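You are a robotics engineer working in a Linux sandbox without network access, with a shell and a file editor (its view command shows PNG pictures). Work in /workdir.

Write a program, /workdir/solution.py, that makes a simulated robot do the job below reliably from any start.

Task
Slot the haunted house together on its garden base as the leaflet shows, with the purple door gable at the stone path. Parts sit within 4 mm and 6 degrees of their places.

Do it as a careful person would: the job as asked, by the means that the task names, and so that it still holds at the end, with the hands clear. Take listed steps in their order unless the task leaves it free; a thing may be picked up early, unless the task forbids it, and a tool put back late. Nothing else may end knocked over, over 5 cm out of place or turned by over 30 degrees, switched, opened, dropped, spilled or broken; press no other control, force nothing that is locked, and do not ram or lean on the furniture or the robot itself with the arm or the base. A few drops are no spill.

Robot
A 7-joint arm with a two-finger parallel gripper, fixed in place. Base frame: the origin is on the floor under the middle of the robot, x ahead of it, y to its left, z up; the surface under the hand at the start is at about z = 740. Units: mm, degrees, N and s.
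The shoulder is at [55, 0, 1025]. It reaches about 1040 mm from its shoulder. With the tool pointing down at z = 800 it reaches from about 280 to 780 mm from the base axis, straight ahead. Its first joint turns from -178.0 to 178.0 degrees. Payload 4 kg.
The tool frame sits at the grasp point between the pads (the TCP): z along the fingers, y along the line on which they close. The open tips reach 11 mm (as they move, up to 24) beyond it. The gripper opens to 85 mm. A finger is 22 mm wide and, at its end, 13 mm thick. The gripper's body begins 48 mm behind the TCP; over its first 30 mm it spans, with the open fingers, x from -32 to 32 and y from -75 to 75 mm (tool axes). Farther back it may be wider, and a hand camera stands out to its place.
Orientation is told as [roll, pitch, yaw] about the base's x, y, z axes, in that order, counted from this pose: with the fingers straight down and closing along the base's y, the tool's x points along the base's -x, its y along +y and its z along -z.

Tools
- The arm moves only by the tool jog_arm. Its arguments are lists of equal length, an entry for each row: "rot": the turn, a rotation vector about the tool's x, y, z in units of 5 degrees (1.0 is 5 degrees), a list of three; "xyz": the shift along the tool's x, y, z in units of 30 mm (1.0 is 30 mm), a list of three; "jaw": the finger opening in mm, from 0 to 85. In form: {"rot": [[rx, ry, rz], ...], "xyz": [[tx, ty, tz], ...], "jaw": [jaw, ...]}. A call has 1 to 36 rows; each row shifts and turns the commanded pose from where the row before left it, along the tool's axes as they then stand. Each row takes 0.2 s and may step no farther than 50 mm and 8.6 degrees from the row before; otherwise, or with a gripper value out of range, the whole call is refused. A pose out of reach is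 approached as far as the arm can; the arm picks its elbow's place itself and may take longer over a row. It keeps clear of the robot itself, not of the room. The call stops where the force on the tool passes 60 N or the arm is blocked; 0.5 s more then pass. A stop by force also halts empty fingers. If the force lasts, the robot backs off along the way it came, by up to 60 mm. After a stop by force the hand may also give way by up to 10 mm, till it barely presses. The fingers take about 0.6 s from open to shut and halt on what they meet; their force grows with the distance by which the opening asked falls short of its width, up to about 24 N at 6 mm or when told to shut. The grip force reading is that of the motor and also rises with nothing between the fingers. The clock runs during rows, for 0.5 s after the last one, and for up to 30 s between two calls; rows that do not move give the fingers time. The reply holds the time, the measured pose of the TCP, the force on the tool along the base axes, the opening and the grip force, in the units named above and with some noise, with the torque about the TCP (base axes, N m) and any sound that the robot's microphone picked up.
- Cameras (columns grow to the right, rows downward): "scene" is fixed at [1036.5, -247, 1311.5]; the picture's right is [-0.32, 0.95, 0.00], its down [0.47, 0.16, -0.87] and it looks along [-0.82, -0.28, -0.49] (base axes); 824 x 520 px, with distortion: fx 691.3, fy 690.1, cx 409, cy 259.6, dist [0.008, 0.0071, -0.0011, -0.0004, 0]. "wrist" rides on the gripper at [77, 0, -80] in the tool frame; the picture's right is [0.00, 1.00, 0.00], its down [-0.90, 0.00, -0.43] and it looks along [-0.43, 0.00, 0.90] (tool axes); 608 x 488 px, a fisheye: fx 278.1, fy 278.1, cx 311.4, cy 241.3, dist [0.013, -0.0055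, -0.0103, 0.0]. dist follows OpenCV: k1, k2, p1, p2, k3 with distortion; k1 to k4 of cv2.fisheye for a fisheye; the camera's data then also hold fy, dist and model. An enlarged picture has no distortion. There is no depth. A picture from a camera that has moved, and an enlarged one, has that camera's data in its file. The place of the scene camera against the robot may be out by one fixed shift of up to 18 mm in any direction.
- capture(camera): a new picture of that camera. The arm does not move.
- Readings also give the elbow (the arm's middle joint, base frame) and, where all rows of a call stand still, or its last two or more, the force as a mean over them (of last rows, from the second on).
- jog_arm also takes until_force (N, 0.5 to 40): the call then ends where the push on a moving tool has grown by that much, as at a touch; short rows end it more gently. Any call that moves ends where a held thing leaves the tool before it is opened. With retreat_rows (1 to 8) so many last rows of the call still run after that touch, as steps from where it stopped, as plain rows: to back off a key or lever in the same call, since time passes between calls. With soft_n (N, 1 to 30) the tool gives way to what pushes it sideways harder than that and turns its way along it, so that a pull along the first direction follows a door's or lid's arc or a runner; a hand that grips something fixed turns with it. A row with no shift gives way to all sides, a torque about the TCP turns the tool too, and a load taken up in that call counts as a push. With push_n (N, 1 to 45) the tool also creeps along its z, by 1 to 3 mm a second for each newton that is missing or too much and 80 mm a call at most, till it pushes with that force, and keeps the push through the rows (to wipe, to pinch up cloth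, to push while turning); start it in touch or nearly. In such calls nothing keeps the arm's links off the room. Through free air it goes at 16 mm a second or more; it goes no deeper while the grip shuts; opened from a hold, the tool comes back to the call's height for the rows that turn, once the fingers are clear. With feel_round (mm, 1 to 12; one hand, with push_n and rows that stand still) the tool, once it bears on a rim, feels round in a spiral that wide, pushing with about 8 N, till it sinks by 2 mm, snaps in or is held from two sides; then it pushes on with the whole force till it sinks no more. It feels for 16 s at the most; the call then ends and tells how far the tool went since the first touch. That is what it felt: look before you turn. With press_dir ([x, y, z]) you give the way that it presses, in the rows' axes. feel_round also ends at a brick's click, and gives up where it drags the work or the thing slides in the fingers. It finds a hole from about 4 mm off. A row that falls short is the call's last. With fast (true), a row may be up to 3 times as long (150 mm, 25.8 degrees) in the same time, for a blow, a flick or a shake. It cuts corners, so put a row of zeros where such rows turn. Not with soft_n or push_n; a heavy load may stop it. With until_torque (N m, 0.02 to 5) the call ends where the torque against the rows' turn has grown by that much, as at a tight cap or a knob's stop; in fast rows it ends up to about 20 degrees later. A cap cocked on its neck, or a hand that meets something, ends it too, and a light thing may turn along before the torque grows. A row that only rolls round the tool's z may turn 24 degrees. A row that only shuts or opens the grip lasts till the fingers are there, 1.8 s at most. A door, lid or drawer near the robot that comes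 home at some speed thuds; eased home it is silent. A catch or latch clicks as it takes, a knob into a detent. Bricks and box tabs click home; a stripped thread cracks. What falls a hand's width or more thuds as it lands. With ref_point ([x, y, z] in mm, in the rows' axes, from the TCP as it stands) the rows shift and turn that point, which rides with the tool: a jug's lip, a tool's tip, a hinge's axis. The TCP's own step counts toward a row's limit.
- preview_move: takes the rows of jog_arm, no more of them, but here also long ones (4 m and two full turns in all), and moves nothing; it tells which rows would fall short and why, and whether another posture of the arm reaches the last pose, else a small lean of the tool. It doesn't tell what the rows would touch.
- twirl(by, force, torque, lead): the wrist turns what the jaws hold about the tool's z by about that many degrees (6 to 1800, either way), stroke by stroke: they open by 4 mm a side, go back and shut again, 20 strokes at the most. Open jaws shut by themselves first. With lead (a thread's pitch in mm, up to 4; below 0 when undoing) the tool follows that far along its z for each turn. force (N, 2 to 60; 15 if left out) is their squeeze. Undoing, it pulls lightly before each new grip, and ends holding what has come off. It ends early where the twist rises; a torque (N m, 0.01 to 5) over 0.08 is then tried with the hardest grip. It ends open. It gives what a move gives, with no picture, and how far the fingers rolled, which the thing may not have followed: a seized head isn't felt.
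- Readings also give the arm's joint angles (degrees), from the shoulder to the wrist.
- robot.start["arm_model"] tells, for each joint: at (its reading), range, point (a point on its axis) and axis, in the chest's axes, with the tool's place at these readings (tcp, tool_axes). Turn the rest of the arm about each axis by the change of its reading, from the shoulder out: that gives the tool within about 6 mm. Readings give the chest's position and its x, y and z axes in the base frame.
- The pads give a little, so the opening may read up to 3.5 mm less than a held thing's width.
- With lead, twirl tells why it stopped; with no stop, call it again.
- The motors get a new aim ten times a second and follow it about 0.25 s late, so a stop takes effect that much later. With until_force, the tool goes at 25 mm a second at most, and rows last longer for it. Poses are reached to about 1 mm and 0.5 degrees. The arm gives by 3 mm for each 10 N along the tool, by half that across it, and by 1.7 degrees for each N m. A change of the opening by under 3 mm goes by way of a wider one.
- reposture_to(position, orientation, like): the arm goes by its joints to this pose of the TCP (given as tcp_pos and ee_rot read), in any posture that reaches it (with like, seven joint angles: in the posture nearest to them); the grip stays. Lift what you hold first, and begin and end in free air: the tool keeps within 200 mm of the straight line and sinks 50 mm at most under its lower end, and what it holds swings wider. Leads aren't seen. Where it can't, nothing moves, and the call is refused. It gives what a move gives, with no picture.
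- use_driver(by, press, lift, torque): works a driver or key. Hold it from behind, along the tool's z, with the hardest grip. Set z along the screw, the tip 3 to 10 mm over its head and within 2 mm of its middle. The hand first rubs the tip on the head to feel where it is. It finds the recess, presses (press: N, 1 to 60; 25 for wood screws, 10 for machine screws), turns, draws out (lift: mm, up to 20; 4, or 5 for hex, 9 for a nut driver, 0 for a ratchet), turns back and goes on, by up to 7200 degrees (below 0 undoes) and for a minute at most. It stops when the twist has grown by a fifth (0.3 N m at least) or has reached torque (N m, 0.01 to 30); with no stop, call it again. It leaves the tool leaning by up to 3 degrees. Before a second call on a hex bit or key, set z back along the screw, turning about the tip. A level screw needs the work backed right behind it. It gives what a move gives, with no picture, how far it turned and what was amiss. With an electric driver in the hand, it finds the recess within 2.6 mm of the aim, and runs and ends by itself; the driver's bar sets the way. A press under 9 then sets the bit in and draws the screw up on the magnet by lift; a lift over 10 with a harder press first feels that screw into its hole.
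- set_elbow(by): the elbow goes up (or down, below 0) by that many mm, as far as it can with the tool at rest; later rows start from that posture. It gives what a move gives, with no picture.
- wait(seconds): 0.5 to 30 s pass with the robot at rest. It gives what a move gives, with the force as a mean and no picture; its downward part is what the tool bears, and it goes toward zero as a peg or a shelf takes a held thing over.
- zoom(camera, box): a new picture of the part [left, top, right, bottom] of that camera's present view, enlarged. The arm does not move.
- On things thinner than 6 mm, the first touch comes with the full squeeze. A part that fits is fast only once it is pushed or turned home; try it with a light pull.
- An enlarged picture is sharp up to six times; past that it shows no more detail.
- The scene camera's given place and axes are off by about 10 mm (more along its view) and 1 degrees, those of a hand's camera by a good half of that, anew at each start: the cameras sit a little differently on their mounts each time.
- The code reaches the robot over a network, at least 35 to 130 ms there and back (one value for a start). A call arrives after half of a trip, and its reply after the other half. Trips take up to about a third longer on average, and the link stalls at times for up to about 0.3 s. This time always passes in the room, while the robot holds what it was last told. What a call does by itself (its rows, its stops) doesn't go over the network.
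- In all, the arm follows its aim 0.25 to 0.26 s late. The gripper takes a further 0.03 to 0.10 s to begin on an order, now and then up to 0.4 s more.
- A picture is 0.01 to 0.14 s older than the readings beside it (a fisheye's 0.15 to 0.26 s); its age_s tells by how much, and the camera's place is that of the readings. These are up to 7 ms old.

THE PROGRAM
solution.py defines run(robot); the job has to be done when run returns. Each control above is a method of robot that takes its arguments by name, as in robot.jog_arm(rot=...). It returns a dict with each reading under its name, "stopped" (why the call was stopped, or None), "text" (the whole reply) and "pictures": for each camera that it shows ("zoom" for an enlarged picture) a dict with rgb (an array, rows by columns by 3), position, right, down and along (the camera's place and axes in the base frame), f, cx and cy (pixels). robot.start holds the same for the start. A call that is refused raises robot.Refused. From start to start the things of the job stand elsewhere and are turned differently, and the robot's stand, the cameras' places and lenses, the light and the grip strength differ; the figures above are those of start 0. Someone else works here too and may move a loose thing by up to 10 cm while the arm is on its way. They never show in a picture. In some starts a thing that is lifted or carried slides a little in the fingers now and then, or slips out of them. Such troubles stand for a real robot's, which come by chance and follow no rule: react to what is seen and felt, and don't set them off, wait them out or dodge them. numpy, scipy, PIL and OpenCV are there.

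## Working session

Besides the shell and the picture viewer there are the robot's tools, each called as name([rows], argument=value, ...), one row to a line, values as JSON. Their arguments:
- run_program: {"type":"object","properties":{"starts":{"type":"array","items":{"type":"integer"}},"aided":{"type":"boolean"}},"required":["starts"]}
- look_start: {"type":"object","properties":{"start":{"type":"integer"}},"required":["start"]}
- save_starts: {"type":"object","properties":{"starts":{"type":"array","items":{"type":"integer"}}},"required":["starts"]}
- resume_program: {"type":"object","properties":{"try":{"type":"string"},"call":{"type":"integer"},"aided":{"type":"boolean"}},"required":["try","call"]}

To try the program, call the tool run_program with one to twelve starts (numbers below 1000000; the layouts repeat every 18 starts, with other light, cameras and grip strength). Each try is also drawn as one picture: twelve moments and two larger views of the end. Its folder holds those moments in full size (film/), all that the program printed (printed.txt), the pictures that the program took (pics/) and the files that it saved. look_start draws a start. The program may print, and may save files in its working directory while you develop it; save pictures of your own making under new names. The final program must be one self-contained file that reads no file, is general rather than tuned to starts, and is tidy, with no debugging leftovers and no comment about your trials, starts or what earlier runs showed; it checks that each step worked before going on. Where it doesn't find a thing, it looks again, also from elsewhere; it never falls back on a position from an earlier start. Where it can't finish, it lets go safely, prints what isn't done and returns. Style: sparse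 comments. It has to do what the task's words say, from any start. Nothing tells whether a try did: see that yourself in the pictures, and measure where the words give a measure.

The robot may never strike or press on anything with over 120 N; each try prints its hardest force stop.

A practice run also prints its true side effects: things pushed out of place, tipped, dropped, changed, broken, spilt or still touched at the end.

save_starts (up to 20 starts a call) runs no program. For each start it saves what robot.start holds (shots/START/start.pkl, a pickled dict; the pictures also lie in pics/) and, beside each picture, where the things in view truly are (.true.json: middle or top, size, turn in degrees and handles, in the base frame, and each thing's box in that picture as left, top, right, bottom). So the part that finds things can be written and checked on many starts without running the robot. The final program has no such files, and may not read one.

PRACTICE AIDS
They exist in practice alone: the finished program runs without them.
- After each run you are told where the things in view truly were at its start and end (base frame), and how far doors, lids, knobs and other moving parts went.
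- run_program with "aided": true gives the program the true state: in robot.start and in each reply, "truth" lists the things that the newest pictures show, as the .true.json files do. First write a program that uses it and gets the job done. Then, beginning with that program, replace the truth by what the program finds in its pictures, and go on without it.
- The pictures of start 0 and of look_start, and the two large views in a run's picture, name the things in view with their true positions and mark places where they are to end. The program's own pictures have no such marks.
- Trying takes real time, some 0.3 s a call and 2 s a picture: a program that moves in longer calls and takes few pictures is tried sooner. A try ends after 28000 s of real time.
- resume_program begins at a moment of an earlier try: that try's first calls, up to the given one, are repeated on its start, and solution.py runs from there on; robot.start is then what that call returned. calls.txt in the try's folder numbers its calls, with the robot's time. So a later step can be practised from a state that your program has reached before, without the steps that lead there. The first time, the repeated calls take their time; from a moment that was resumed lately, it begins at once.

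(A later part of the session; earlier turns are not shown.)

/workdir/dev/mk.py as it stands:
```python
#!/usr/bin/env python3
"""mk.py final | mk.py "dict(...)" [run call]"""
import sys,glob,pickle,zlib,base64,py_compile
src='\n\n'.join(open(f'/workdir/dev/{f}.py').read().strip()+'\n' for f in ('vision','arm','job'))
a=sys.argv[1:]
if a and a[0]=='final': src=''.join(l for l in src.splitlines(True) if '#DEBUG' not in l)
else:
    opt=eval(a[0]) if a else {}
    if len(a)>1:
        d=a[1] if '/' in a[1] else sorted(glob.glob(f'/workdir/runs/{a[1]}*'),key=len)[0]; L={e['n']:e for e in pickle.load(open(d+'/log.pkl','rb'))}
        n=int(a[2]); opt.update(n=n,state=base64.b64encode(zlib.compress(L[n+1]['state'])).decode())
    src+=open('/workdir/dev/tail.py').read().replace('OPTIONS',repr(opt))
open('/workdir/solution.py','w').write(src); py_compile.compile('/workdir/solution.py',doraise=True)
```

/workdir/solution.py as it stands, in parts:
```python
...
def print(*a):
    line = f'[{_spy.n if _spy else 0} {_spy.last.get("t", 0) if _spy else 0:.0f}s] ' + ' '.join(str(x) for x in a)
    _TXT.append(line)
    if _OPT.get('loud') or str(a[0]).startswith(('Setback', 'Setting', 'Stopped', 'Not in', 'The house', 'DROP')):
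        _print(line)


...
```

```bash
cd /workdir; sed -n 1,400p dev/job.py
```

```text
# ---------------------------------------------------------------- grasps and places

Grasp = namedtuple('Grasp', 'tool width opening way')
Place = namedtuple('Place', 'stand local depth stage')
FACES, EDGES, SCOOP = range(3)
SEATED, RACKED, LOOSE = range(3)
COST = SCORE = itemgetter(0)

STEPS = ['window gable', 'door gable', 'side', 'side', 'roof', 'ghost', 'tree']
RACKS = [[('window gable', 75, 0), ('tree', 0, 0), ('side', -75, -12)],
         [('door gable', 75, 0), ('side', 0, -12), ('ghost', -75, 0)]]
HOUSE = flat(-28, 18, 0)
SEATS = {**{kind: [flat(x, y, 0)] for kind, (x, y, _) in SLOTS.items()},
         'roof': [HOUSE @ flat(0, 0, 55.9, yaw) for yaw in (0, 180)],
         'side': [HOUSE @ flat(x, 0, 0, yaw) for x in (-42, 42) for yaw in (90, -90)]}
SEAT_DEPTH = {'side': 80, 'roof': 8}
SLOT_DEPTH = 11.5
# Where the fingertips may reach to on a part's faces, and the point of the tool's z about which it leans.
GABLE_TIPS = [(0, 69, 6), (0, 107, 20), (22, 78, 25), (-22, 78, 25)]
TIPS = {'window gable': GABLE_TIPS, 'door gable': GABLE_TIPS, 'side': [(0, 41, 9), (0, 57, 20), (30, 50, 25), (-30, 50, 25)],
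        'roof': [(0, 69, 0)], 'ghost': [(0, 18, 6), (0, 41, 20)], 'tree': [(0, 37, 6), (0, 74, 20)]}
# Where a plate has edges for both pads: the middle, the way across, the width, and a shift for leaning fingers.
GABLE_SPANS = [(53.5, 35.4, 0, 70.9, -6.5), (-53.5, 35.4, 0, 70.9, 6.5), (0, -13.5, 90, 40, 7), (0, 83.2, 90, 79.4, -8)]
SPANS = {'window gable': GABLE_SPANS, 'door gable': GABLE_SPANS,
         'side': [(x, 35, 0, 70, -x / 10) for x in (0, 22, -22, 52, -52)],
         'ghost': [(0, 22, 0, 66.9, 0), (0, 8, 90, 34, -6), (0, 47, 90, 29.5, -6), (0, -13.5, 90, 22, 7)],
         'tree': [(0, 25, 90, 13.5, 0), (0, -13.5, 90, 22, 7)]}
EDGE_LEANS = (0, 28, -28, 44, -44)
SCOOP_SLOPE, SCOOP_RUN, OVERHANG = 40, 4, 21
FREE_SPOTS = {'base': [(0, 15), (30, -10), (60, -10), (85, -10), (10, -55), (-60, -55), (60, 62)],
              'rack': [(x, y) for x in (-35, 0, 35) for y in (-50, -37, 37, 50)]}


def grasps(part, way):
    """The holds of one sort: on the faces or the chimney, across the edges of a lying plate, or under its top end."""
    if way == FACES:
        width, most = 20 if part.kind == 'roof' else 4, 56 if part.fallen else 32
        return [Grasp(flat(x, 0, z + 25, yaw) @ DOWN @ pose((0, 0, pivot), (0, lean, 0)) @ pose((0, 0, -pivot)),
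                      width, width + (20 if part.stage == LOOSE else 28), way)
                for x, z, pivot in TIPS[part.kind][:None if part.stage == LOOSE else 1]
                for yaw in range(0, 360, 90 if part.kind == 'roof' else 180) for lean in range(-most, most + 1, 4)]
    if way == EDGES:
        holds = []
        for lean, (x, z, across, width, shift), face, yaw in product(EDGE_LEANS, SPANS.get(part.kind, []), (0, 180), (0, 180)):
            side, opening = np.sign(lean), min(width + 11, 85)
            spot = flat(x, 0, z) @ UPRIGHT @ flat(0, 0, 0, across) @ pose((shift * abs(side), 0, 0), (face, 0, 0))
            holds.append(Grasp(spot @ flat(0, 0, 0, yaw) @ pose((lean / 10 - 4.4 * side, 0, 2), (0, lean, 0))
                               @ pose((11 * side, 0, -tip_of(opening))), width, opening, way))
        return holds
    return [Grasp(flat(0, 0, part.corners[:, 2].max() - depth + 25, yaw) @ DOWN, 4, 22, way)
            for depth in (20, 14, 9.5) for yaw in (0, 180) if part.kind != 'roof']


def fingertips(frame, step):
    """Poses of the shut hand with its tips on the origin of a level frame."""
    return [frame @ flat(0, 0, 0, yaw) @ DOWN @ pose(turn=(0, lean, 0)) @ pose((0, 0, -tip_of(0)))
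            for yaw in range(0, 360, step) for lean in range(-36, 37, 12)]


def propped(part, T, share=1.0):
    """A lying plate's pose when it has been tipped about its foot, by this share of the way to the scoop's slope."""
    up = np.sign(T[2, 1])
    foot = np.array([0, -2 * up, part.corners[:, 2].min()])
    angle = share * (SCOOP_SLOPE - np.degrees(np.arcsin(T[2, 2])))
    return T @ pose(foot, (-up * angle, 0, 0)) @ pose(-foot)


def scooping(part, T, grasp, share):
    """The tool's pose, at its final slope, with the end of the lying plate between the pads."""
    end, final = (0, -2 * np.sign(T[2, 1]), part.corners[:, 2].max()), propped(part, T)
    return pose(carry(propped(part, T, share), end) - carry(final, end)) @ final @ grasp.tool


def way_in(part, T, grasp):
    """Where the open hand comes down on a part at T."""
    if grasp.way != SCOOP:
        return T @ grasp.tool
    under = propped(part, T)[:3, 1] * np.sign(T[2, 1]) * (grasp.opening - grasp.width) / 2
    return pose(under + SCOOP_RUN * T[:3, 2]) @ scooping(part, T, grasp, 0)


def shortfall(part, place):
    """How far a part's lowest point is from where a place would have it, in the stand's axes."""
    foot = foot_of(part, place)
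    return carry(inv(place.stand.T) @ part.T, foot) - carry(place.local, foot)


def foot_of(part, place):
    heights = carry(place.local, part.corners)[:, 2]
    return part.corners[heights < heights.min() + 1].mean(0)


class Part(Thing):
    def __init__(self, kind, local, rack=None):
        super().__init__(kind, local, rack)
        self.rack, self.slot, self.stage, self.fallen = rack, local, RACKED, False
        self.misses = self.laid = 0

    def sits_in(self, place, within=3):
        there = carry(place.stand.T @ place.local, self.corners)
        return norm(there - carry(self.T, self.corners)).max() < within


# ---------------------------------------------------------------- the job

LEVEL = [15, 15, 0, 0, 0, 10]
TRACE = []  #DEBUG


class Job:
    def __init__(self, robot):
        self.robot, self.arm, self.wrist = robot, Arm(robot), Camera()
        self.whole = View(robot.start['pictures']['wrist'], self.wrist)
        self.world, self.parts, self.table = [], [], 740.0
        self.base = self.back = self.lost = None
        self.chance = np.random.default_rng(0)
        self.held = self.grasp = self.origin = self.first_hold = None

    # -- looking

    def picture(self, points=None):
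        """A wrist picture: the whole view, or enlarged round these points."""
        blockers = hand_shape(self.arm.T, self.arm.now['opening'])
        if points is None:
            return View(self.robot.capture(camera='wrist')['pictures']['wrist'], self.wrist, blockers)
        size = self.whole.size
        uv = self.whole.project(points, self.arm.T @ self.arm.lens @ self.wrist.mount)
        low, high = np.clip([uv.min(0), uv.max(0)], size / 2 - 190, size / 2 + 190)
        half = max((high - low).max() / 2 + 8, 50)
        middle = np.clip((low + high) / 2, half, size - half)
        box = [int(v) for v in (*(middle - half), *(middle + half))]
        return View(self.robot.zoom(camera='wrist', box=box)['pictures']['zoom'], self.wrist, blockers)

    def close_up(self, thing, margin=10):
        points = np.vstack([carry(t.T, t.corners) for t in family(thing, self.world)])
        return self.picture(np.vstack([points + margin * d for d in np.r_[np.eye(3)[:2], -np.eye(3)[:2]]]))

    def overlook(self, centre, out, aside, twist, lean=0, height=205):
        """Takes the hand to a viewpoint, given along and across the line from the shoulder to centre."""
        ray = flat(*centre[:2], self.table + THICK, bearing(centre[:2] - self.arm.shoulder[:2]))
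        self.arm.travel(self.over(ray @ flat(out, aside, height, twist) @ DOWN @ pose(turn=(0, lean, 0)), REACH - 30))

    def place_by_colour(self, thing, views, centre, radius, turn=180, cell=4.0):
        """Shifts and turns a thing over the table to where its colours match best. Returns the score."""
        hinge, rows = thing.hinge, []
        for member in family(thing, self.world):
            some = patches(member.kind)
            if member is not thing:
                some = some[(some[:, 3] >= 0) & (some[:, 2] > 12)]
            rows.append(np.c_[carry(inv(hinge) @ member.T, some[:, :3]), some[:, 3]])
        found, score = search(views, np.vstack(rows), centre, hinge[2, 3], radius, turn, cell)
        thing.local = found @ inv(hinge) @ thing.T
        return score

    def refine(self, thing, views, spreads):
        for spread in spreads:
            vote(views, thing, self.world, spread)
        return fit(views, thing, self.world, LEVEL, [2, 1.5, 1, 1])

    def find(self, thing, views, centre, radius, turn):
        """Searches the views for a thing that has kept its height and tilt."""
        before = thing.T
        score, share = self.place_by_colour(thing, views, centre, radius, turn), self.refine(thing, views, (14, 5))
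        print(f'find {thing.kind} {score:.2f} {share:.2f}', vector_of(thing.T).round(1))  #DEBUG
        if score < 0.2 or share < 0.45:
            thing.local = before
        return thing.local is not before

    def seek(self, thing, radius, turn):
        """Looks for a thing from several viewpoints round its last known place."""
        centre = thing.T[:3, 3]
        for out, aside in [(-0.4, 0), (-0.3, 0.5), (-0.3, -0.5), (-0.8, 0), (0, 0.9), (0, -0.9)]:
            self.overlook(centre, out * radius, aside * radius, np.clip(self.arm.twist(self.arm.T), -90, 90), height=240)
            if self.find(thing, [self.picture()], centre, radius, turn):
                return
        raise Trouble(f'the {thing.kind} was not found')

    def relocate(self, thing):
        """Measures a thing on the table again. Returns whether it was seen from here, about where it was expected."""
        before = thing.T
        share = self.refine(thing, [self.close_up(thing)], (5,))
        print(f'  relocate {thing.kind} {share:.2f}', vector_of(inv(before) @ thing.T).round(2))  #DEBUG
        if share > 0.5:
            return True
        thing.local = before
        if not self.find(thing, [self.picture()], before[:2, 3], 140, 84):
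            self.seek(thing, 180, 84)
            return False
        return alike(before, thing.T)

    def calibrate(self):
        """Looks at the base from five viewpoints, to measure it and the camera's place on the hand together."""
        arm, base = self.arm, self.base
        centre, wide, close, tools = base.T[:3, 3], [], [], []
        stations = [(-110, 110, 100), (-85, 80, 0, 0, 180), (-40, 0, 0, 22), (-85, -80, 0, 0, 180), (-110, -110, -100)]
        for station in stations[::1 if arm.twist(arm.T) > 0 else -1]:
            self.overlook(centre, *station)
            wide.append(self.picture())
            if not close:
                self.place_by_colour(base, wide, centre, 200)
            close.append(self.close_up(base, 20))
            tools.append(arm.T)
        arm.align(tools, [v.given for v in close])
        self.place_by_colour(base, wide, centre, 200)
        lawn = carry(base.T, [row[:3] for row in patches('base') if row[3] == COLOUR['green']])
        self.wrist.cast = np.median([tint(v.sample(v.project(lawn))) for v in wide], (0, 1)) - TINTS[COLOUR['green'], 0]
        share = fit(close, base, self.world, [20, 20, 15, 0, 0, 10], [16, 12, 8, 4, 2, 1, 1], with_mount=True)
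        print('calib', round(share, 2), vector_of(base.T).round(2), vector_of(self.wrist.mount).round(2), arm.offset.round(2), self.wrist.cast.round(2))  #DEBUG
        if share > 0.72:
            return wide
        self.wrist.mount, self.wrist.cast = np.eye(4), 0
        base.local = flat(*base.T[:2, 3], centre[2], bearing(base.T[:, 0]))
        return None

    def survey(self):
        """Finds the base, both racks with their parts, and the roof."""
        arm, scene = self.arm, View(self.robot.start['pictures']['scene'], Camera())
        base = self.base = Thing('base', flat(0, 0, self.table + THICK))
        self.world.append(base)
        self.place_by_colour(base, [scene], arm.shoulder, 850, cell=8)
        arm.straighten()
        views = self.calibrate()
        for radius in (200, 500, 500):
            if not views:
                centre, views = base.T[:3, 3], []
                for aside in (-0.5, 0, 0.5):
                    self.overlook(centre, -150, aside * radius, 0, height=280)
                    views.append(self.picture())
                self.place_by_colour(base, views, centre, radius)
                views = self.calibrate()
        if not views:
            raise Trouble('the garden base was not found')
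        self.table, centre = base.T[2, 3] - THICK, base.T[:3, 3]
        racks = [Thing('rack', pose(centre)) for _ in RACKS]
        groups = [[rack] + [Part(kind, flat(0, y, z), rack) for kind, y, z in load] for rack, load in zip(racks, RACKS)]
        for group in groups + [[Part('roof', flat(*centre[:2], self.table))]]:
            self.world += group
            if not self.find(group[0], views, centre, 450, 180):
                self.seek(group[0], 450, 180)
        self.parts = [thing for thing in self.world if isinstance(thing, Part)]
        # The racks flank the base and the leaflet stands behind it.
        self.back = flat(*centre[:2], self.table, bearing(racks[0].T[:3, 3] - racks[1].T[:3, 3]))
        if carry(inv(self.back), arm.shoulder)[1] > 0:
            self.back = self.back @ flat(0, 0, 0, 180)

    def circle(self, centre, width):
        """Takes the hand to one viewpoint after another round a spot."""
        near = max(-190, 400 - norm(centre[:2] - self.arm.shoulder[:2]))
        for out, aside, lean in ((100, width, 10), (0, 0, 30), (100, -width, 10), (170, 0, 0)):
            yield self.overlook(centre, near + out, aside, 0, lean)

    def sightings(self, part, views, centre, radius):
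        """The poses at which these views may show a part, the likeliest first."""
        rest = [thing for thing in self.world if thing is not part]
        guesses = hunt(views, part.kind, [t for t in rest if isinstance(t, Part)], self.relief(part), centre, radius)
        guesses += [(guesses[0][0], place.stand.T @ place.local) for place in self.places(part)]
        fits = []
        for score, part.local in guesses:
            share = fit(views, part, rest + [part], [8, 8, 8, 12, 12, 12], [6, 4, 3, 2, 1.5, 1])
            fits += [(share + score, part.local)] * int(share > 0.3)
            TRACE.append((share, score, part.local))  #DEBUG
        print(f'hunt {part.kind}', ' '.join(f'{a:.2f}+{b:.2f}' for a, b, _ in TRACE[-len(guesses):]))  #DEBUG
        return [T for _, T in sorted(fits, key=SCORE, reverse=True)]

    def locate(self, part):
        """Finds a part that was dropped or is not as it was left, and notes how it stands or lies."""
        centre = np.r_[part.hinge[:2, 3], self.table - 2]
        for radius in (150, 240, 400):
            views = [self.picture() for _ in self.circle(centre, 0.9 * radius)]
            for stand in self.world:
                before = stand.local
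                if not isinstance(stand, Part) and self.refine(stand, views, (14, 5)) < 0.5:
                    stand.local = before
            for part.local in self.sightings(part, views, centre, radius)[:2]:
                self.world.append(part)
                if self.inspect(part):
                    self.lost = None
                    return
                self.world.remove(part)
        raise Stuck(f'the {part.kind} was not found again')

    def inspect(self, part):
        """Measures a loose part closely from all sides. Returns whether it is really there."""
        def match():
            return [fit(views, part, self.world, [s] * 3 + [2 * s] * 3, [s / 1.5, 2, 1, 1]) for s in (6, 3)][-1]

        centre = np.r_[part.hinge[:2, 3], self.table - 2]
        views = [self.close_up(part, 15) for _ in self.circle(centre, 120)]
        share = match()
        if share < 0.6:
            first = share, part.local
            others = [(match(), part.local) for part.local in self.sightings(part, views, centre, 50)[:2]]
            share, part.local = max([first] + others, key=SCORE)
        print(f'inspect {part.kind} {share:.2f}', vector_of(part.hinge)[:3].round(1), part.T[:3, 1:3].T.round(2).tolist())  #DEBUG
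        hook(self, part)  #DEBUG
        if share < 0.5:
            return False
        part.stage, part.fallen = LOOSE, True
        for place in self.places(part):
            if part.sits_in(place):
                part.parent, part.local, part.stage = place.stand, place.local, place.stage
                break
        return True

    # -- planning

    def relief(self, *skip):
        return Relief([thing for thing in self.world if thing not in skip], self.base.T[:3, 3], self.table)

    def room_for(self, T, opening, relief):
        """Whether the hand can come down to T."""
        return all(relief.gaps(carry(lifted(T, height), hand_points(opening))).min() > 0 for height in (2, 25, 50, 80))

    def strain(self, T):
        """A cost that grows with the tool's tilt, towards the limits of the arm, and towards the leaflet."""
        stretch, twist, tilt = self.arm.stretch(T), abs(self.arm.twist(T)), tilt_of(T)
        _, behind, height = carry(inv(self.back) @ T, (0, 0, -self.arm.hand))
        return (1.5 * max(stretch - REACH + 25, 0) + 10 * max(stretch - REACH, 0) + 50 * (stretch > REACH)
                + 2 * max(330 - stretch, 0) + 0.05 * twist + 2 * max(twist - 140, 0) + 100 * max(twist - 170, 0)
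                + 10 * max(self.arm.bend(T) - 110, 0) + 0.5 * tilt + 3 * max(tilt - 50, 0)
                + (tilt > 25) * max(behind - 80 - 0.4 * height, 0))

    def takes(self, part, T, way, relief):
        """The grasps of one sort that suit a part at T, with their costs."""
        if way == SCOOP and (abs(T[2, 0]) > 0.14 or not -0.05 < T[2, 2] < 0.6):
            return
        for k, grasp in enumerate(grasps(part, way)):
            take = way_in(part, T, grasp)
            if tilt_of(take) > 60 or part.stage == LOOSE and self.arm.stretch(take) > REACH:
                continue
            later = [scooping(part, T, grasp, share) for share in (0.3, 1) if way == SCOOP]
            if all(self.room_for(P, grasp.opening, relief) for P in [take] + later):
                cost = self.strain(lifted(take, 20)) + self.chance.uniform(0, 25 * part.misses)
                if way == SCOOP:
                    cost += 0.1 * norm(carry(inv(self.back) @ take, (0, 0, -100))[:2])
                yield cost + k * (0.05 if way == FACES else 1) * (part.stage == LOOSE), grasp

    def places(self, part):
        """The slots in which a part can stand: its seats that are still free, and its place in the rack."""
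        taken = [p.local[:3, 3] for p in self.parts if p.kind == part.kind and p.stage == SEATED and p is not part]
        flips = [flat(0, 0, 0, yaw) for yaw in ((0, 180) if part.fallen else (0,))]
        return ([Place(self.base, seat @ flip, SEAT_DEPTH.get(part.kind, SLOT_DEPTH), SEATED)
                 for seat in SEATS[part.kind] for flip in flips if all(norm(seat[:3, 3] - p) > 20 for p in taken)]
                + [Place(part.rack, part.slot @ flip, SLOT_DEPTH, RACKED) for flip in flips if part.rack])

    def ledges(self, part, way, relief):
        """Places where a plate can lie with its top end over an edge and be taken in this way, with their costs."""
        lying = pose((0, OVERHANG, 2), (-90, 0, 0)) @ flat(0, 0, -part.corners[:, 2].max(), 180 * (part.T[2, 1] < 0)) @ flat(0, 0, 0, 180)
        foot = part.corners[part.corners[:, 2] < part.corners[:, 2].min() + 1]
        for stand in [thing for thing in self.world if thing.kind in FREE_SPOTS]:
            for side in range(4):
                along, out = stand.corners.max(0)[[side % 2, 1 - side % 2]]
                for x in np.linspace(25 - along, along - 25, int(along / 15)):
                    for yaw in (-25, 0, 25):
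                        place = Place(stand, flat(0, 0, 0, 90 * side) @ flat(x, out, 0, yaw) @ lying, 0, LOOSE)
                        there = stand.T @ place.local
                        if relief.gaps(carry(there, foot)).max() < 5 and relief.gaps(carry(there, 1.04 * part.skin)).min() > -1:
                            costs = [cost for cost, _ in self.takes(part, there, way, relief)]
                            if costs:
                                yield min(costs), place

    def arch(self, a, b, part, hold, opening, relief):
        """How far above the line from a to b the hand and its load have to pass."""
        points = np.vstack([hand_points(opening), carry(hold, part.skin[::3])])
        return 12 - min(relief.gaps(carry(T, points)).min() for T in self.arm.path(a, b, 10, eased=False))

    def lays(self, part, way, relief):
        """The holds by the edges, and the ledges, by which a lying plate can be got ready to be taken in this way."""
        takes = sorted(self.takes(part, part.T, EDGES, relief), key=COST)[:24]
        for later, place in sorted(self.ledges(part, way, relief), key=COST)[:60] if takes else []:
            for cost, grasp in takes:
                take, give = part.T @ grasp.tool, place.stand.T @ place.local @ grasp.tool
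                if (tilt_of(give) < 50 and self.arm.stretch(give) < REACH and not alike(take, give)
                        and self.room_for(give, grasp.opening, relief)):
                    height = self.arch(take, give, part, inv(grasp.tool), grasp.opening, relief)
                    yield cost + later + self.strain(give) + 0.5 * height + 0.1 * norm((give - take)[:3, 3]), grasp, place

    def moves(self, part):
        """The grasps and places by which a part can be brought on, the easiest first."""
        relief, options, onward = self.relief(part), [], []
        takes = [take for way in (FACES, SCOOP) for take in self.takes(part, part.T, way, relief)]
        for place, (cost, grasp) in product(self.places(part), takes):
            give = place.stand.T @ place.local @ grasp.tool
            if place.stage < part.stage and tilt_of(give) < 58 and self.room_for(give, grasp.opening, relief):
                onward.append(self.strain(raised(give, place.depth + 12)) + 40 * place.stage)
                if part.kind == 'roof':
                    cost += 2 * tilt_of(give) + 25 * abs(grasp.tool[0, 1])
                options.append((cost + onward[-1], grasp, place))
        if part.stage == LOOSE and part.laid < 8:
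            for way, toll in ((SCOOP, 60), (EDGES, 220)):
                toll += min(onward, default=0) + 80 * part.laid
                options += [(cost + toll, grasp, place) for cost, grasp, place in self.lays(part, way, relief)]
        return sorted(options, key=COST)

    def drags(self, part):
        """Poses of the shut fingers on a loose part and shifts that take it towards open ground, with their costs."""
        def usable(T):
            return self.arm.stretch(T) < REACH and self.room_for(T, 0, relief)

        relief, skin = self.relief(part), carry(part.T, part.skin)
```

```bash
cd /workdir; sed -n 400,760p dev/job.py
```

```text
        relief, skin = self.relief(part), carry(part.T, part.skin)
        middle, downhill, tools = skin.mean(0), part.T[:3, 1] * np.sign(part.T[2, 1]), []
        for point in [middle] + [(middle + end) / 2 for end in skin[[*skin.argmin(0), *skin.argmax(0)]]]:
            spot = skin[(skin[:, 2] - 3 * norm((skin - point)[:, :2])).argmax()]
            tools += [(0.3 * self.strain(raised(T, 20)) + 0.5 * norm((spot - middle)[:2]), T)
                      for T in fingertips(pose(spot), 30) if usable(T)]
        tools.sort(key=COST)
        around = np.array([carry(flat(0, 0, 0, yaw), (r, 0, 0)) for yaw in range(0, 360, 5) for r in range(20, 90, 10)])
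        for heading in range(0, 360, 15):
            open_for, fitting = 0, tools
            for length in range(10, 100, 10):
                shift = carry(flat(0, 0, 0, heading), (length, 0, 0))
                bumps = np.mean(relief.gaps(skin + shift) < -3)
                fitting = list(dropwhile(lambda tool: not usable(pose(shift) @ tool[1]), fitting))
                if bumps > 0.04 or not fitting or open_for > 1:
                    break
                ways = any(any(self.takes(part, pose(shift) @ part.T, way, relief)) for way in (EDGES, SCOOP, FACES))
                open_for = (open_for + 1) * ways
                crowd = (middle[2] - skin[:, 2].min() - relief.gaps(middle + shift + around)).clip(0, 40).mean()
                stretch = self.arm.stretch(pose(middle + shift) @ DOWN)
                yield (fitting[0][0] + 1000 * bumps + 10 * crowd - 150 * open_for + abs(length - 35) - 50 * downhill @ shift / length
                       + max(stretch - REACH + 30, 340 - stretch, 0) + 0.1 * norm(middle + shift - self.base.T[:3, 3])
                       + self.chance.uniform(0, 10 * part.misses)), fitting[0][1], shift

    def plan(self, kind):
        """The part of this kind to handle next, with how to hold it and where to put it, if there is a way."""
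        waiting = [p for p in self.parts if p.kind == kind and p.stage != SEATED]
        waiting, options = [p for p in waiting if p.stage == max(q.stage for q in waiting)], []
        for part in waiting:
            for cost, grasp, place in self.moves(part)[:15]:
                take, give = way_in(part, part.T, grasp), place.stand.T @ place.local @ grasp.tool
                if not part.fallen or self.arm.can_pass([self.over(take), self.arm.drawn_in(take, REACH), self.over(take),
                                                         self.over(give), self.arm.drawn_in(give, REACH)]):
                    options.append((cost, part, grasp, place))
                    print(f'plan {kind} cost {cost:.0f} stage {part.stage}>{place.stage} on {place.stand.kind} way {grasp.way} {grasp.width} at', grasp.tool[::2, 3].round(), 'tilt', round(tilt_of(take)), round(tilt_of(give)), 'stretch', round(self.arm.stretch(take)), round(self.arm.stretch(give)), 'twist', round(self.arm.twist(take)), round(self.arm.twist(give)))  #DEBUG
                    break
        return min(options, key=COST)[1:] if options else (waiting[0], None, None)

    def over(self, T, limit=REACH - 8):
        """T, or the pose above it at which the hand and its load clear everything on the way there."""
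        top = max([self.table + THICK + 122] + [carry(t.T, t.corners)[:, 2].max() for t in self.world if t is not self.held])
        points = np.array([(x, 0, z) for x, z in ((-11, 30), (11, 30), (95, -70))], float)
        if self.held:
            points = np.vstack([points, carry(self.held.local, self.held.corners)])
        hang = max(-(points @ P[2, :3]).min() for P in self.arm.path(self.arm.aim, T, 200, eased=False))
        return self.arm.drawn_in(raised(T, max(0, top + hang + 14 - T[2, 3])), limit)

    # -- handling

    def approach(self, stand, local, rise):
        """Comes down to rise above a tool pose that is given on a stand. False if the stand has been moved."""
        arm, before = self.arm, stand.T
        arm.travel(self.over(lifted(stand.T @ local, rise)))
        if isinstance(stand, Part) and stand.stage == LOOSE:
            return True
        if not self.relocate(stand):
            if not alike(before, stand.T):
                return False
            arm.travel(self.over(lifted(stand.T @ local, rise)))
        goal = arm.drawn_in(lifted(stand.T @ local, rise), REACH)
        if arm.aim[2, 3] - goal[2, 3] < 8:
            return True
        if arm.creep(goal, 5):
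            arm.move(raised(arm.aim, 15), 8)
        return self.relocate(stand)

    def draw_near(self, stand, T):
        """If the tool pose T on a stand is out of reach, slides the stand closer under the fingertips."""
        arm = self.arm
        if arm.stretch(T) <= REACH or stand.kind not in FREE_SPOTS:
            return False
        shift = arm.drawn_in(T, REACH - 6)[:3, 3] - T[:3, 3]
        spots = [spot for x, y in FREE_SPOTS[stand.kind] for spot in fingertips(flat(x, y, 0), 90)]
        spots.sort(key=lambda s: self.strain(raised(stand.T @ s, 30)) + 0.3 * norm(s[:2, 3]))
        relief = self.relief(stand)
        spot = next((s for s in spots if self.room_for(stand.T @ s, 20, relief)), None)
        if spot is None or arm.stretch(stand.T @ spot) > REACH:
            raise Trouble(f'the {stand.kind} is out of reach')
        print('slide', stand.kind, shift.round(1), vector_of(spot @ inv(DOWN)).round())  #DEBUG
        arm.jaw = 0
        if self.approach(stand, spot, 70):
            if arm.creep(raised(stand.T @ spot, -5), 3, 4) and arm.T[2, 3] < (stand.T @ spot)[2, 3] + 6:
                goal = pose(shift * (1 + 3 / norm(shift))) @ arm.aim
                arm.jog([arm.aim] * 4 + arm.path(arm.aim, goal, max(2, norm(shift) / 30), eased=False), push_n=6)
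                stand.local = pose(shift) @ stand.local
            arm.move(raised(arm.aim, 15), 8)
            arm.travel(self.over(arm.aim))
            self.relocate(stand)
        return True

    def headroom(self, part, T):
        """How far the tool has to rise from T for the fingertips to be well clear of a part."""
        return carry(inv(upward(T)) @ part.T, part.corners)[:, 2].max() + 36

    def reach_for(self, kind):
        """Plans a move and brings the open hand over the part."""
        for _ in range(10):
            part, grasp, place = self.plan(kind)
            if not grasp:
                return part, None, None
            stand, take = part.parent or part, way_in(part, part.T, grasp)
            if (self.draw_near(place.stand, raised(place.stand.T @ place.local @ grasp.tool, place.depth + 12))
                    or self.draw_near(stand, raised(take, 20))):
                continue
            self.arm.jaw = grasp.opening
            if self.approach(stand, inv(stand.T) @ take, self.headroom(part, take)):
                return part, grasp, place
        raise Trouble(f'the {kind} could not be approached')

    def drag(self, part):
        """Slides a part that the hand has no room to take, under the fingertips."""
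        arm, options = self.arm, list(self.drags(part)) if part.stage == LOOSE and part.misses < 8 else []
        if not options:
            raise Stuck(f'there is no room for the hand at the {part.kind}')
        _, T, shift = min(options, key=COST)
        print('drag', part.kind, len(options), round(_), shift.round(), vector_of(inv(part.hinge) @ T @ pose((0, 0, 25)) @ inv(DOWN)).round())  #DEBUG
        part.misses, arm.jaw = part.misses + 1, 0
        arm.travel(self.over(lifted(T, 40)))
        if not arm.creep(lifted(T, 25), 4):
            arm.creep(lifted(T, -8), 1.5, 2)
        print('  touch', (arm.T - T)[:3, 3].round(1))  #DEBUG
        self.lose(part)
        if arm.T[2, 3] < T[2, 3] + 20:
            arm.jog([arm.aim] * 3 + arm.path(arm.aim, pose(shift) @ arm.aim, 1.1, eased=False), push_n=6)
            print('  dragged', (arm.T - T)[:3, 3].round(1), arm.now['contact_force'])  #DEBUG
            part.local = pose(shift) @ part.local
        arm.move(lifted(arm.aim, 25), 8)

    def pick(self, part, grasp):
        """Takes a part with the open hand that is over it, and lifts it a little."""
        arm, self.grasp, goal = self.arm, grasp, way_in(part, part.T, grasp)
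        above = lifted(goal, 0 if grasp.way == FACES else 7)
        blocked = arm.creep(above, 6)
        if not blocked:
            arm.settle(above, within=0.8, tries=5)
            if grasp.way != FACES and arm.creep(lifted(arm.aim, -9), 2, 1):
                blocked = (inv(goal) @ arm.T)[2, 3] < -3 - part.misses
                arm.aim = lifted(arm.aim, max((tip_of(grasp.opening) - tip_of(grasp.width)) * goal[2, 2] - 0.7, 0))
        print('  at grip', blocked, vector_of(inv(goal) @ arm.T).round(2), arm.now['contact_force'])  #DEBUG
        if not blocked and grasp.way == SCOOP:
            arm.follow([pose(-(SCOOP_RUN + 2) * part.T[:3, 2]) @ raised(goal, (arm.T - goal)[2, 3] + 0.5)])
            arm.grip(0)
            print('  pinch', arm.now['opening'], arm.now['gripper_force'], arm.now['contact_force'])  #DEBUG
            hook(self, part)  #DEBUG
            shift = pose(arm.aim[:3, 3] - scooping(part, part.T, grasp, 0.1)[:3, 3])
            arm.jog([shift @ scooping(part, part.T, grasp, share) for share in np.r_[0.15:1.05:12j]])
            part.local = arm.aim @ inv(grasp.tool)
        if not blocked:
            arm.grip(grasp.width - 9 if grasp.way == EDGES else 0)
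        if blocked or not self.gripping():
            part.misses += 1
            self.lose(part)
            raise Trouble(f'the grip missed the {part.kind}')
        print('  grip', arm.now['opening'], arm.now['gripper_force'], arm.now['contact_force'])  #DEBUG
        self.held, self.origin = part, Place(part.parent, part.local, SLOT_DEPTH, part.stage)
        part.put(part.T, arm)
        self.square_in_pads()
        self.first_hold = part.local
        self.measure_hold(moved=grasp.way == SCOOP)
        self.first_hold = part.local
        arm.creep(lifted(arm.aim, 17), 8, 4)
        self.measure_hold()
        if self.origin.stand and norm(carry(part.local @ inv(self.first_hold), (0, 0, 0))) > 8:
            raise Trouble(f'the {part.kind} slid in the fingers')

    def square_in_pads(self):
        """Puts the held part in the nearest pose that the flat pads allow."""
        hold = self.held.local
        k = np.argmax(abs(hold[1, :3]))
        square = np.cross(hold[:3, k] * np.sign(hold[1, k]), (0, 1, 0))
        centre = carry(hold, self.grasp.tool[:3, 3])
        self.held.local = pose(centre * (1, 0, 1), np.degrees(square)) @ pose(-centre) @ hold

    def gripping(self):
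        return abs(self.arm.now['opening'] - self.grasp.width) < min(0.14 * self.grasp.width + 1.5, 6)

    def check_grip(self):
        if not self.gripping():
            raise Trouble(f'the {self.held.kind} slipped')

    def measure_hold(self, moved=True):
        """Measures where the part is in the fingers, allowing for a slide since it was gripped."""
        self.check_grip()
        arm, part, before = self.arm, self.held, self.held.T
        seen = carry(before, part.corners[(carry(part.local, part.corners)[:, 0] > 5) | (self.grasp.way == EDGES)])
        view, holds = self.picture(np.vstack([seen, seen - (0, 0, 15)])), [part.local]
        if self.grasp.way == EDGES:
            hinge, slack, reaches = arm.T @ pose((0, 0, tip_of(self.grasp.width))), [2, 0.5, 1, 2, 4, 3], [4, 2, 1, 0.7]
        else:
            hinge, reaches = upward(arm.T), [1.8, 1, 0.6, 0.5]
            slack = [3] * 6 if part.kind == 'roof' else [0.3, 0.3, 3, 0.3, 0.3, 0.3] if moved else [1, 0.3, 0.2, 0.3, 0.3, 0.3]
            if moved:
                bite = 25 - carry(self.first_hold, part.corners)[:, 2].min()
                holds = [inv(arm.T) @ lifted(arm.T, -slide) @ self.first_hold for slide in np.arange(-8, bite, 4)]
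        fits = [(0.35, part.local)]
        for doubt, slack, reaches in ((0, slack, reaches), (0.1, np.maximum(slack, [4, 0, 4, 0, 6, 0]), [4, 2, 1, 0.6])):
            for part.local in holds:
                share = fit([view], part, self.world, slack, reaches, hinge)
                fits.append((share - doubt - 0.004 * norm(carry(part.T, part.middle) - carry(before, part.middle)), part.local))
            share, part.local = max(fits, key=SCORE)
            if share > 0.6:
                break
        print(f'  hold {share:.2f}', np.round([f[0] for f in fits], 2), vector_of(inv(hinge) @ part.T @ inv(before) @ hinge).round(2))  #DEBUG
        hook(self, part)  #DEBUG

    def insert(self, place):
        """Lowers the held part into a place until it is both felt and seen to be at the bottom."""
        arm, part, stand = self.arm, self.held, place.stand
        nudges, near, doubt = [0, 0, 0.8, -0.8, 1.5, -1.5], False, 0
        for _ in range(10):
            self.check_grip()
            near = self.relocate(stand) if near else self.approach(stand, place.local @ inv(part.local), place.depth + 12)
            if not near:
                continue
            self.measure_hold()
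            goal = stand.T @ place.local @ pose((0, nudges.pop(0), 0)) @ inv(part.local)
            entry = raised(goal, place.depth + 3)
            if arm.stretch(entry) > REACH + 4:
                raise Trouble(f'the place of the {part.kind} is out of reach')
            if not arm.creep(entry, 4):
                arm.settle(entry, carry(part.local, foot_of(part, place)))
            print('  entry', shortfall(part, place).round(2), turn_of(inv(stand.T @ place.local) @ part.T).round(2))  #DEBUG
            bottom = raised(arm.aim, goal[2, 3] - arm.T[2, 3])
            touched = place.depth > 30 and arm.creep(raised(bottom, 12), 4, 3) or arm.creep(raised(bottom, -7), 4, 1.5)
            print('  down', touched, shortfall(part, place).round(2), arm.now['contact_force'])  #DEBUG
            if touched:
                near = self.relocate(stand)
                self.measure_hold()
                miss = shortfall(part, place)
                print('  seated', near, miss.round(2))  #DEBUG
                # The depth of the hold is seen least well, so a shortfall that repeats is put down to that.
                if near and norm(miss[:2]) < 3 + doubt / 2 and -7 < miss[2] < 5.5 + doubt:
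                    return
                doubt = 3 if miss[2] < 8.5 else 0
            arm.move(raised(arm.aim, max(place.depth + 10 - shortfall(part, place)[2], 3)), 8)
            if not nudges:
                break
        raise Trouble(f'the {part.kind} would not go in')

    def release(self):
        arm, part = self.arm, self.held
        part.put(part.T, None)
        self.held = None
        arm.grip(min(self.grasp.opening, arm.now['opening'] + 20))
        arm.move(arm.drawn_in(lifted(arm.aim, max(self.headroom(part, arm.aim) + 4, 10)), REACH), 15)

    def leave_in(self, place):
        """Lets go of the part and checks that it stays."""
        arm, part = self.arm, self.held
        self.release()
        part.parent, part.local, part.stage = place.stand, place.local, place.stage
        across = part.T[:3, 1] * np.sign(part.T[:3, 1] @ (arm.shoulder - part.T[:3, 3]))
        upright = flat(*part.hinge[:3, 3], bearing(arm.aim[:, 1]) + 90) @ DOWN
        arm.travel(self.over(pose(60 * across) @ (upright if tilt_of(arm.aim) > 33 else arm.aim)))
        self.relocate(place.stand)
        share = fit([self.close_up(part)], part, self.world, [1, 1, 1, 1.5, 1.5, 1], [3, 1.5, 1, 1])
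        print(f'  check {share:.2f}', vector_of(inv(place.local) @ part.local).round(2))  #DEBUG
        if share > 0.45 and part.sits_in(place):
            part.local = place.local
        else:
            self.lose(part)

    def lay(self, place):
        """Carries a plate that is held by its edges low over the table, and lays it down."""
        arm, part = self.arm, self.held
        goal = place.stand.T @ place.local @ inv(part.local)
        height = self.arch(arm.aim, goal, part, part.local, self.grasp.opening, self.relief(part))
        corners = [arm.aim, raised(arm.aim, height), raised(goal, height)]
        arm.follow([arm.drawn_in(T, REACH) for a, b in zip(corners, corners[1:]) for T in arm.path(a, b, 25)])
        arm.creep(raised(goal, 8), 4)
        arm.creep(raised(goal, -5), 2, 1.5)
        print('  laid', height, shortfall(part, place).round(2), arm.now['opening'])  #DEBUG
        self.release()
        part.laid += 1
        if not self.inspect(part):
            self.lose(part)

    def lose(self, part):
        part.put(part.T, None)
        self.world.remove(part)
        self.lost, self.held, part.stage = part, None, LOOSE

    def empty_hand(self):
        """Puts a part that is still held back where it came from, and takes the open hand up."""
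        arm, part = self.arm, self.held
        if part and self.origin.stand and self.gripping():
            try:
                if norm(shortfall(part, self.origin)) > 4:
                    self.insert(self.origin)
                return self.leave_in(self.origin)
            except Trouble as trouble:
                print(f'Setting the {part.kind} down:', trouble)
        if self.held and arm.now['opening'] > arm.jaw + 2:
            back = (self.origin.stand.T if self.origin.stand else np.eye(4)) @ self.origin.local @ inv(self.first_hold)
            arm.travel(self.over(back))
            arm.creep(arm.drawn_in(raised(back, -3), REACH), 4, 3)
            self.release()
            self.lose(part)
        elif self.held:
            self.lose(part)
        if self.grasp and arm.jaw < self.grasp.width:
            arm.grip(min(arm.now['opening'] + 20, 85))
        arm.travel(self.over(arm.aim))

    def undone(self):
        seated = [part.kind for part in self.parts if part.stage == SEATED]
        return [kind for i, kind in enumerate(STEPS) if STEPS[:i + 1].count(kind) > seated.count(kind)]

    def advance(self):
        """Does the next thing: a part that has gone astray is found and brought back first."""
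        if self.held or self.lost:
            self.empty_hand()
        if self.lost:
            return self.locate(self.lost)
        part, grasp, place = self.reach_for(self.undone()[0])
        if not grasp:
            return self.drag(part)
        self.pick(part, grasp)
        if grasp.way == EDGES:
            return self.lay(place)
        self.insert(place)
        self.leave_in(place)

    def assemble(self):
        setbacks = 0
        for _ in range(90):
            if not self.undone() or setbacks > 24:
                return
            try:
                self.advance()
            except Stuck:
                raise
            except Trouble as trouble:
                print('Setback:', trouble)
                setbacks += 1

    def withdraw(self):
        """Sets down what is held, and takes the hand clear."""
        for _ in range(3):
            try:
                self.empty_hand()
                return self.overlook(self.base.T[:3, 3], -150, 0, 0, height=260)
            except Trouble as trouble:
                print('Setback:', trouble)


def run(robot):
    job = Job(robot)
    try:
        job.survey()
        job.assemble()
    except Trouble as trouble:
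        print('Stopped:', trouble)
    job.withdraw()
    print('Not in place: ' + ', '.join(job.undone()) if job.undone() else 'The house is together.')
```

```bash
cd /workdir; python3 dev/mk.py final; wc -l solution.py; grep -n "TRACE\|hook\|DEBUG\|open(\|pickle\|truth" solution.py; head -30 solution.py
python3 - <<'E'
import ast,re
src=open('/workdir/solution.py').read()
t=ast.parse(src)
names=set()
for n in ast.walk(t):
    if isinstance(n,(ast.FunctionDef,ast.ClassDef)): names.add(n.name)
    if isinstance(n,ast.Import): names|={a.asname or a.name for a in n.names}
    if isinstance(n,ast.ImportFrom): names|={a.asname or a.name for a in n.names}
for n in t.body:
    if isinstance(n,ast.Assign):
        for x in ast.walk(n):
            if isinstance(x,ast.Name) and isinstance(x.ctx,ast.Store): names.add(x.id)
for k in sorted(names):
    if len(re.findall(r'\b'+re.escape(k)+r'\b',src))<2: print('unused',k)
# unused locals
for f in ast.walk(t):
    if isinstance(f,ast.FunctionDef):
        st={x.id for x in ast.walk(f) if isinstance(x,ast.Name) and isinstance(x.ctx,ast.Store)}
        ld={x.id for x in ast.walk(f) if isinstance(x,ast.Name) and isinstance(x.ctx,ast.Load)}
        args={a.arg for a in f.args.args}
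        u=(st|args)-ld-{'_','self'}
        if u: print(f.name,u)
print(max(len(l) for l in src.splitlines()))
E
cat dev/chk.py
```

```text
1550 solution.py
"""Slots the haunted house together on its garden base."""
from collections import namedtuple
from functools import cache
from itertools import dropwhile, product
from operator import itemgetter

import cv2
import numpy as np
from scipy.ndimage import gaussian_filter, map_coordinates
from scipy.spatial.transform import Rotation


# ---------------------------------------------------------------- poses

def pose(at=(0, 0, 0), turn=(0, 0, 0)):
    T = np.eye(4)
    T[:3, :3] = Rotation.from_rotvec(turn, degrees=True).as_matrix()
    T[:3, 3] = at
    return T


def flat(x, y, z, yaw=0):
    return pose((x, y, z), (0, 0, yaw))


def carry(T, points):
    return np.asarray(points, float) @ T[:3, :3].T + T[:3, 3]


def inv(T):
138
"""chk.py < lines 'start | base x y z yaw | door ... ' as pasted from the truth printout"""
import sys,re,numpy as np
SEAT={'window gable':[(-28,56,811)],'door gable':[(-28,-20,811)],'ghost':[(60,-48,778)],'bare tree':[(68,30,796)],'house roof':[(-28,18,860)],'house side':[(-70,18,791),(14,18,791)]}
for line in sys.stdin:
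    if not line.strip(): continue
    items=[(m[1].strip(),np.array(eval(m[2])),float(m[3])) for m in re.finditer(r'([a-z ]+) middle (\[[^\]]*\]), turned (-?[\d.]+)',line)]
    _,b,a=[i for i in items if i[0]=='garden base'][0]; c,s=np.cos(np.radians(a)),np.sin(np.radians(a)); worst=(0,''); wa=0; n=0
    for k,p,y in items:
        if k in SEAT:
            d=p-b; q=np.array([c*d[0]+s*d[1],-s*d[0]+c*d[1],p[2]]); e=min(np.linalg.norm(q-t) for t in SEAT[k]); n+=1
            per=180 if k in('house side','house roof') else 360
            da=abs((y-a-(90 if k=='house side' else 0)+per/2)%per-per/2); worst=max(worst,(e,k)); wa=max(wa,da)
    print(line.split()[0],n,'parts; worst',round(worst[0],1),'mm',worst[1],wa,'deg')
```

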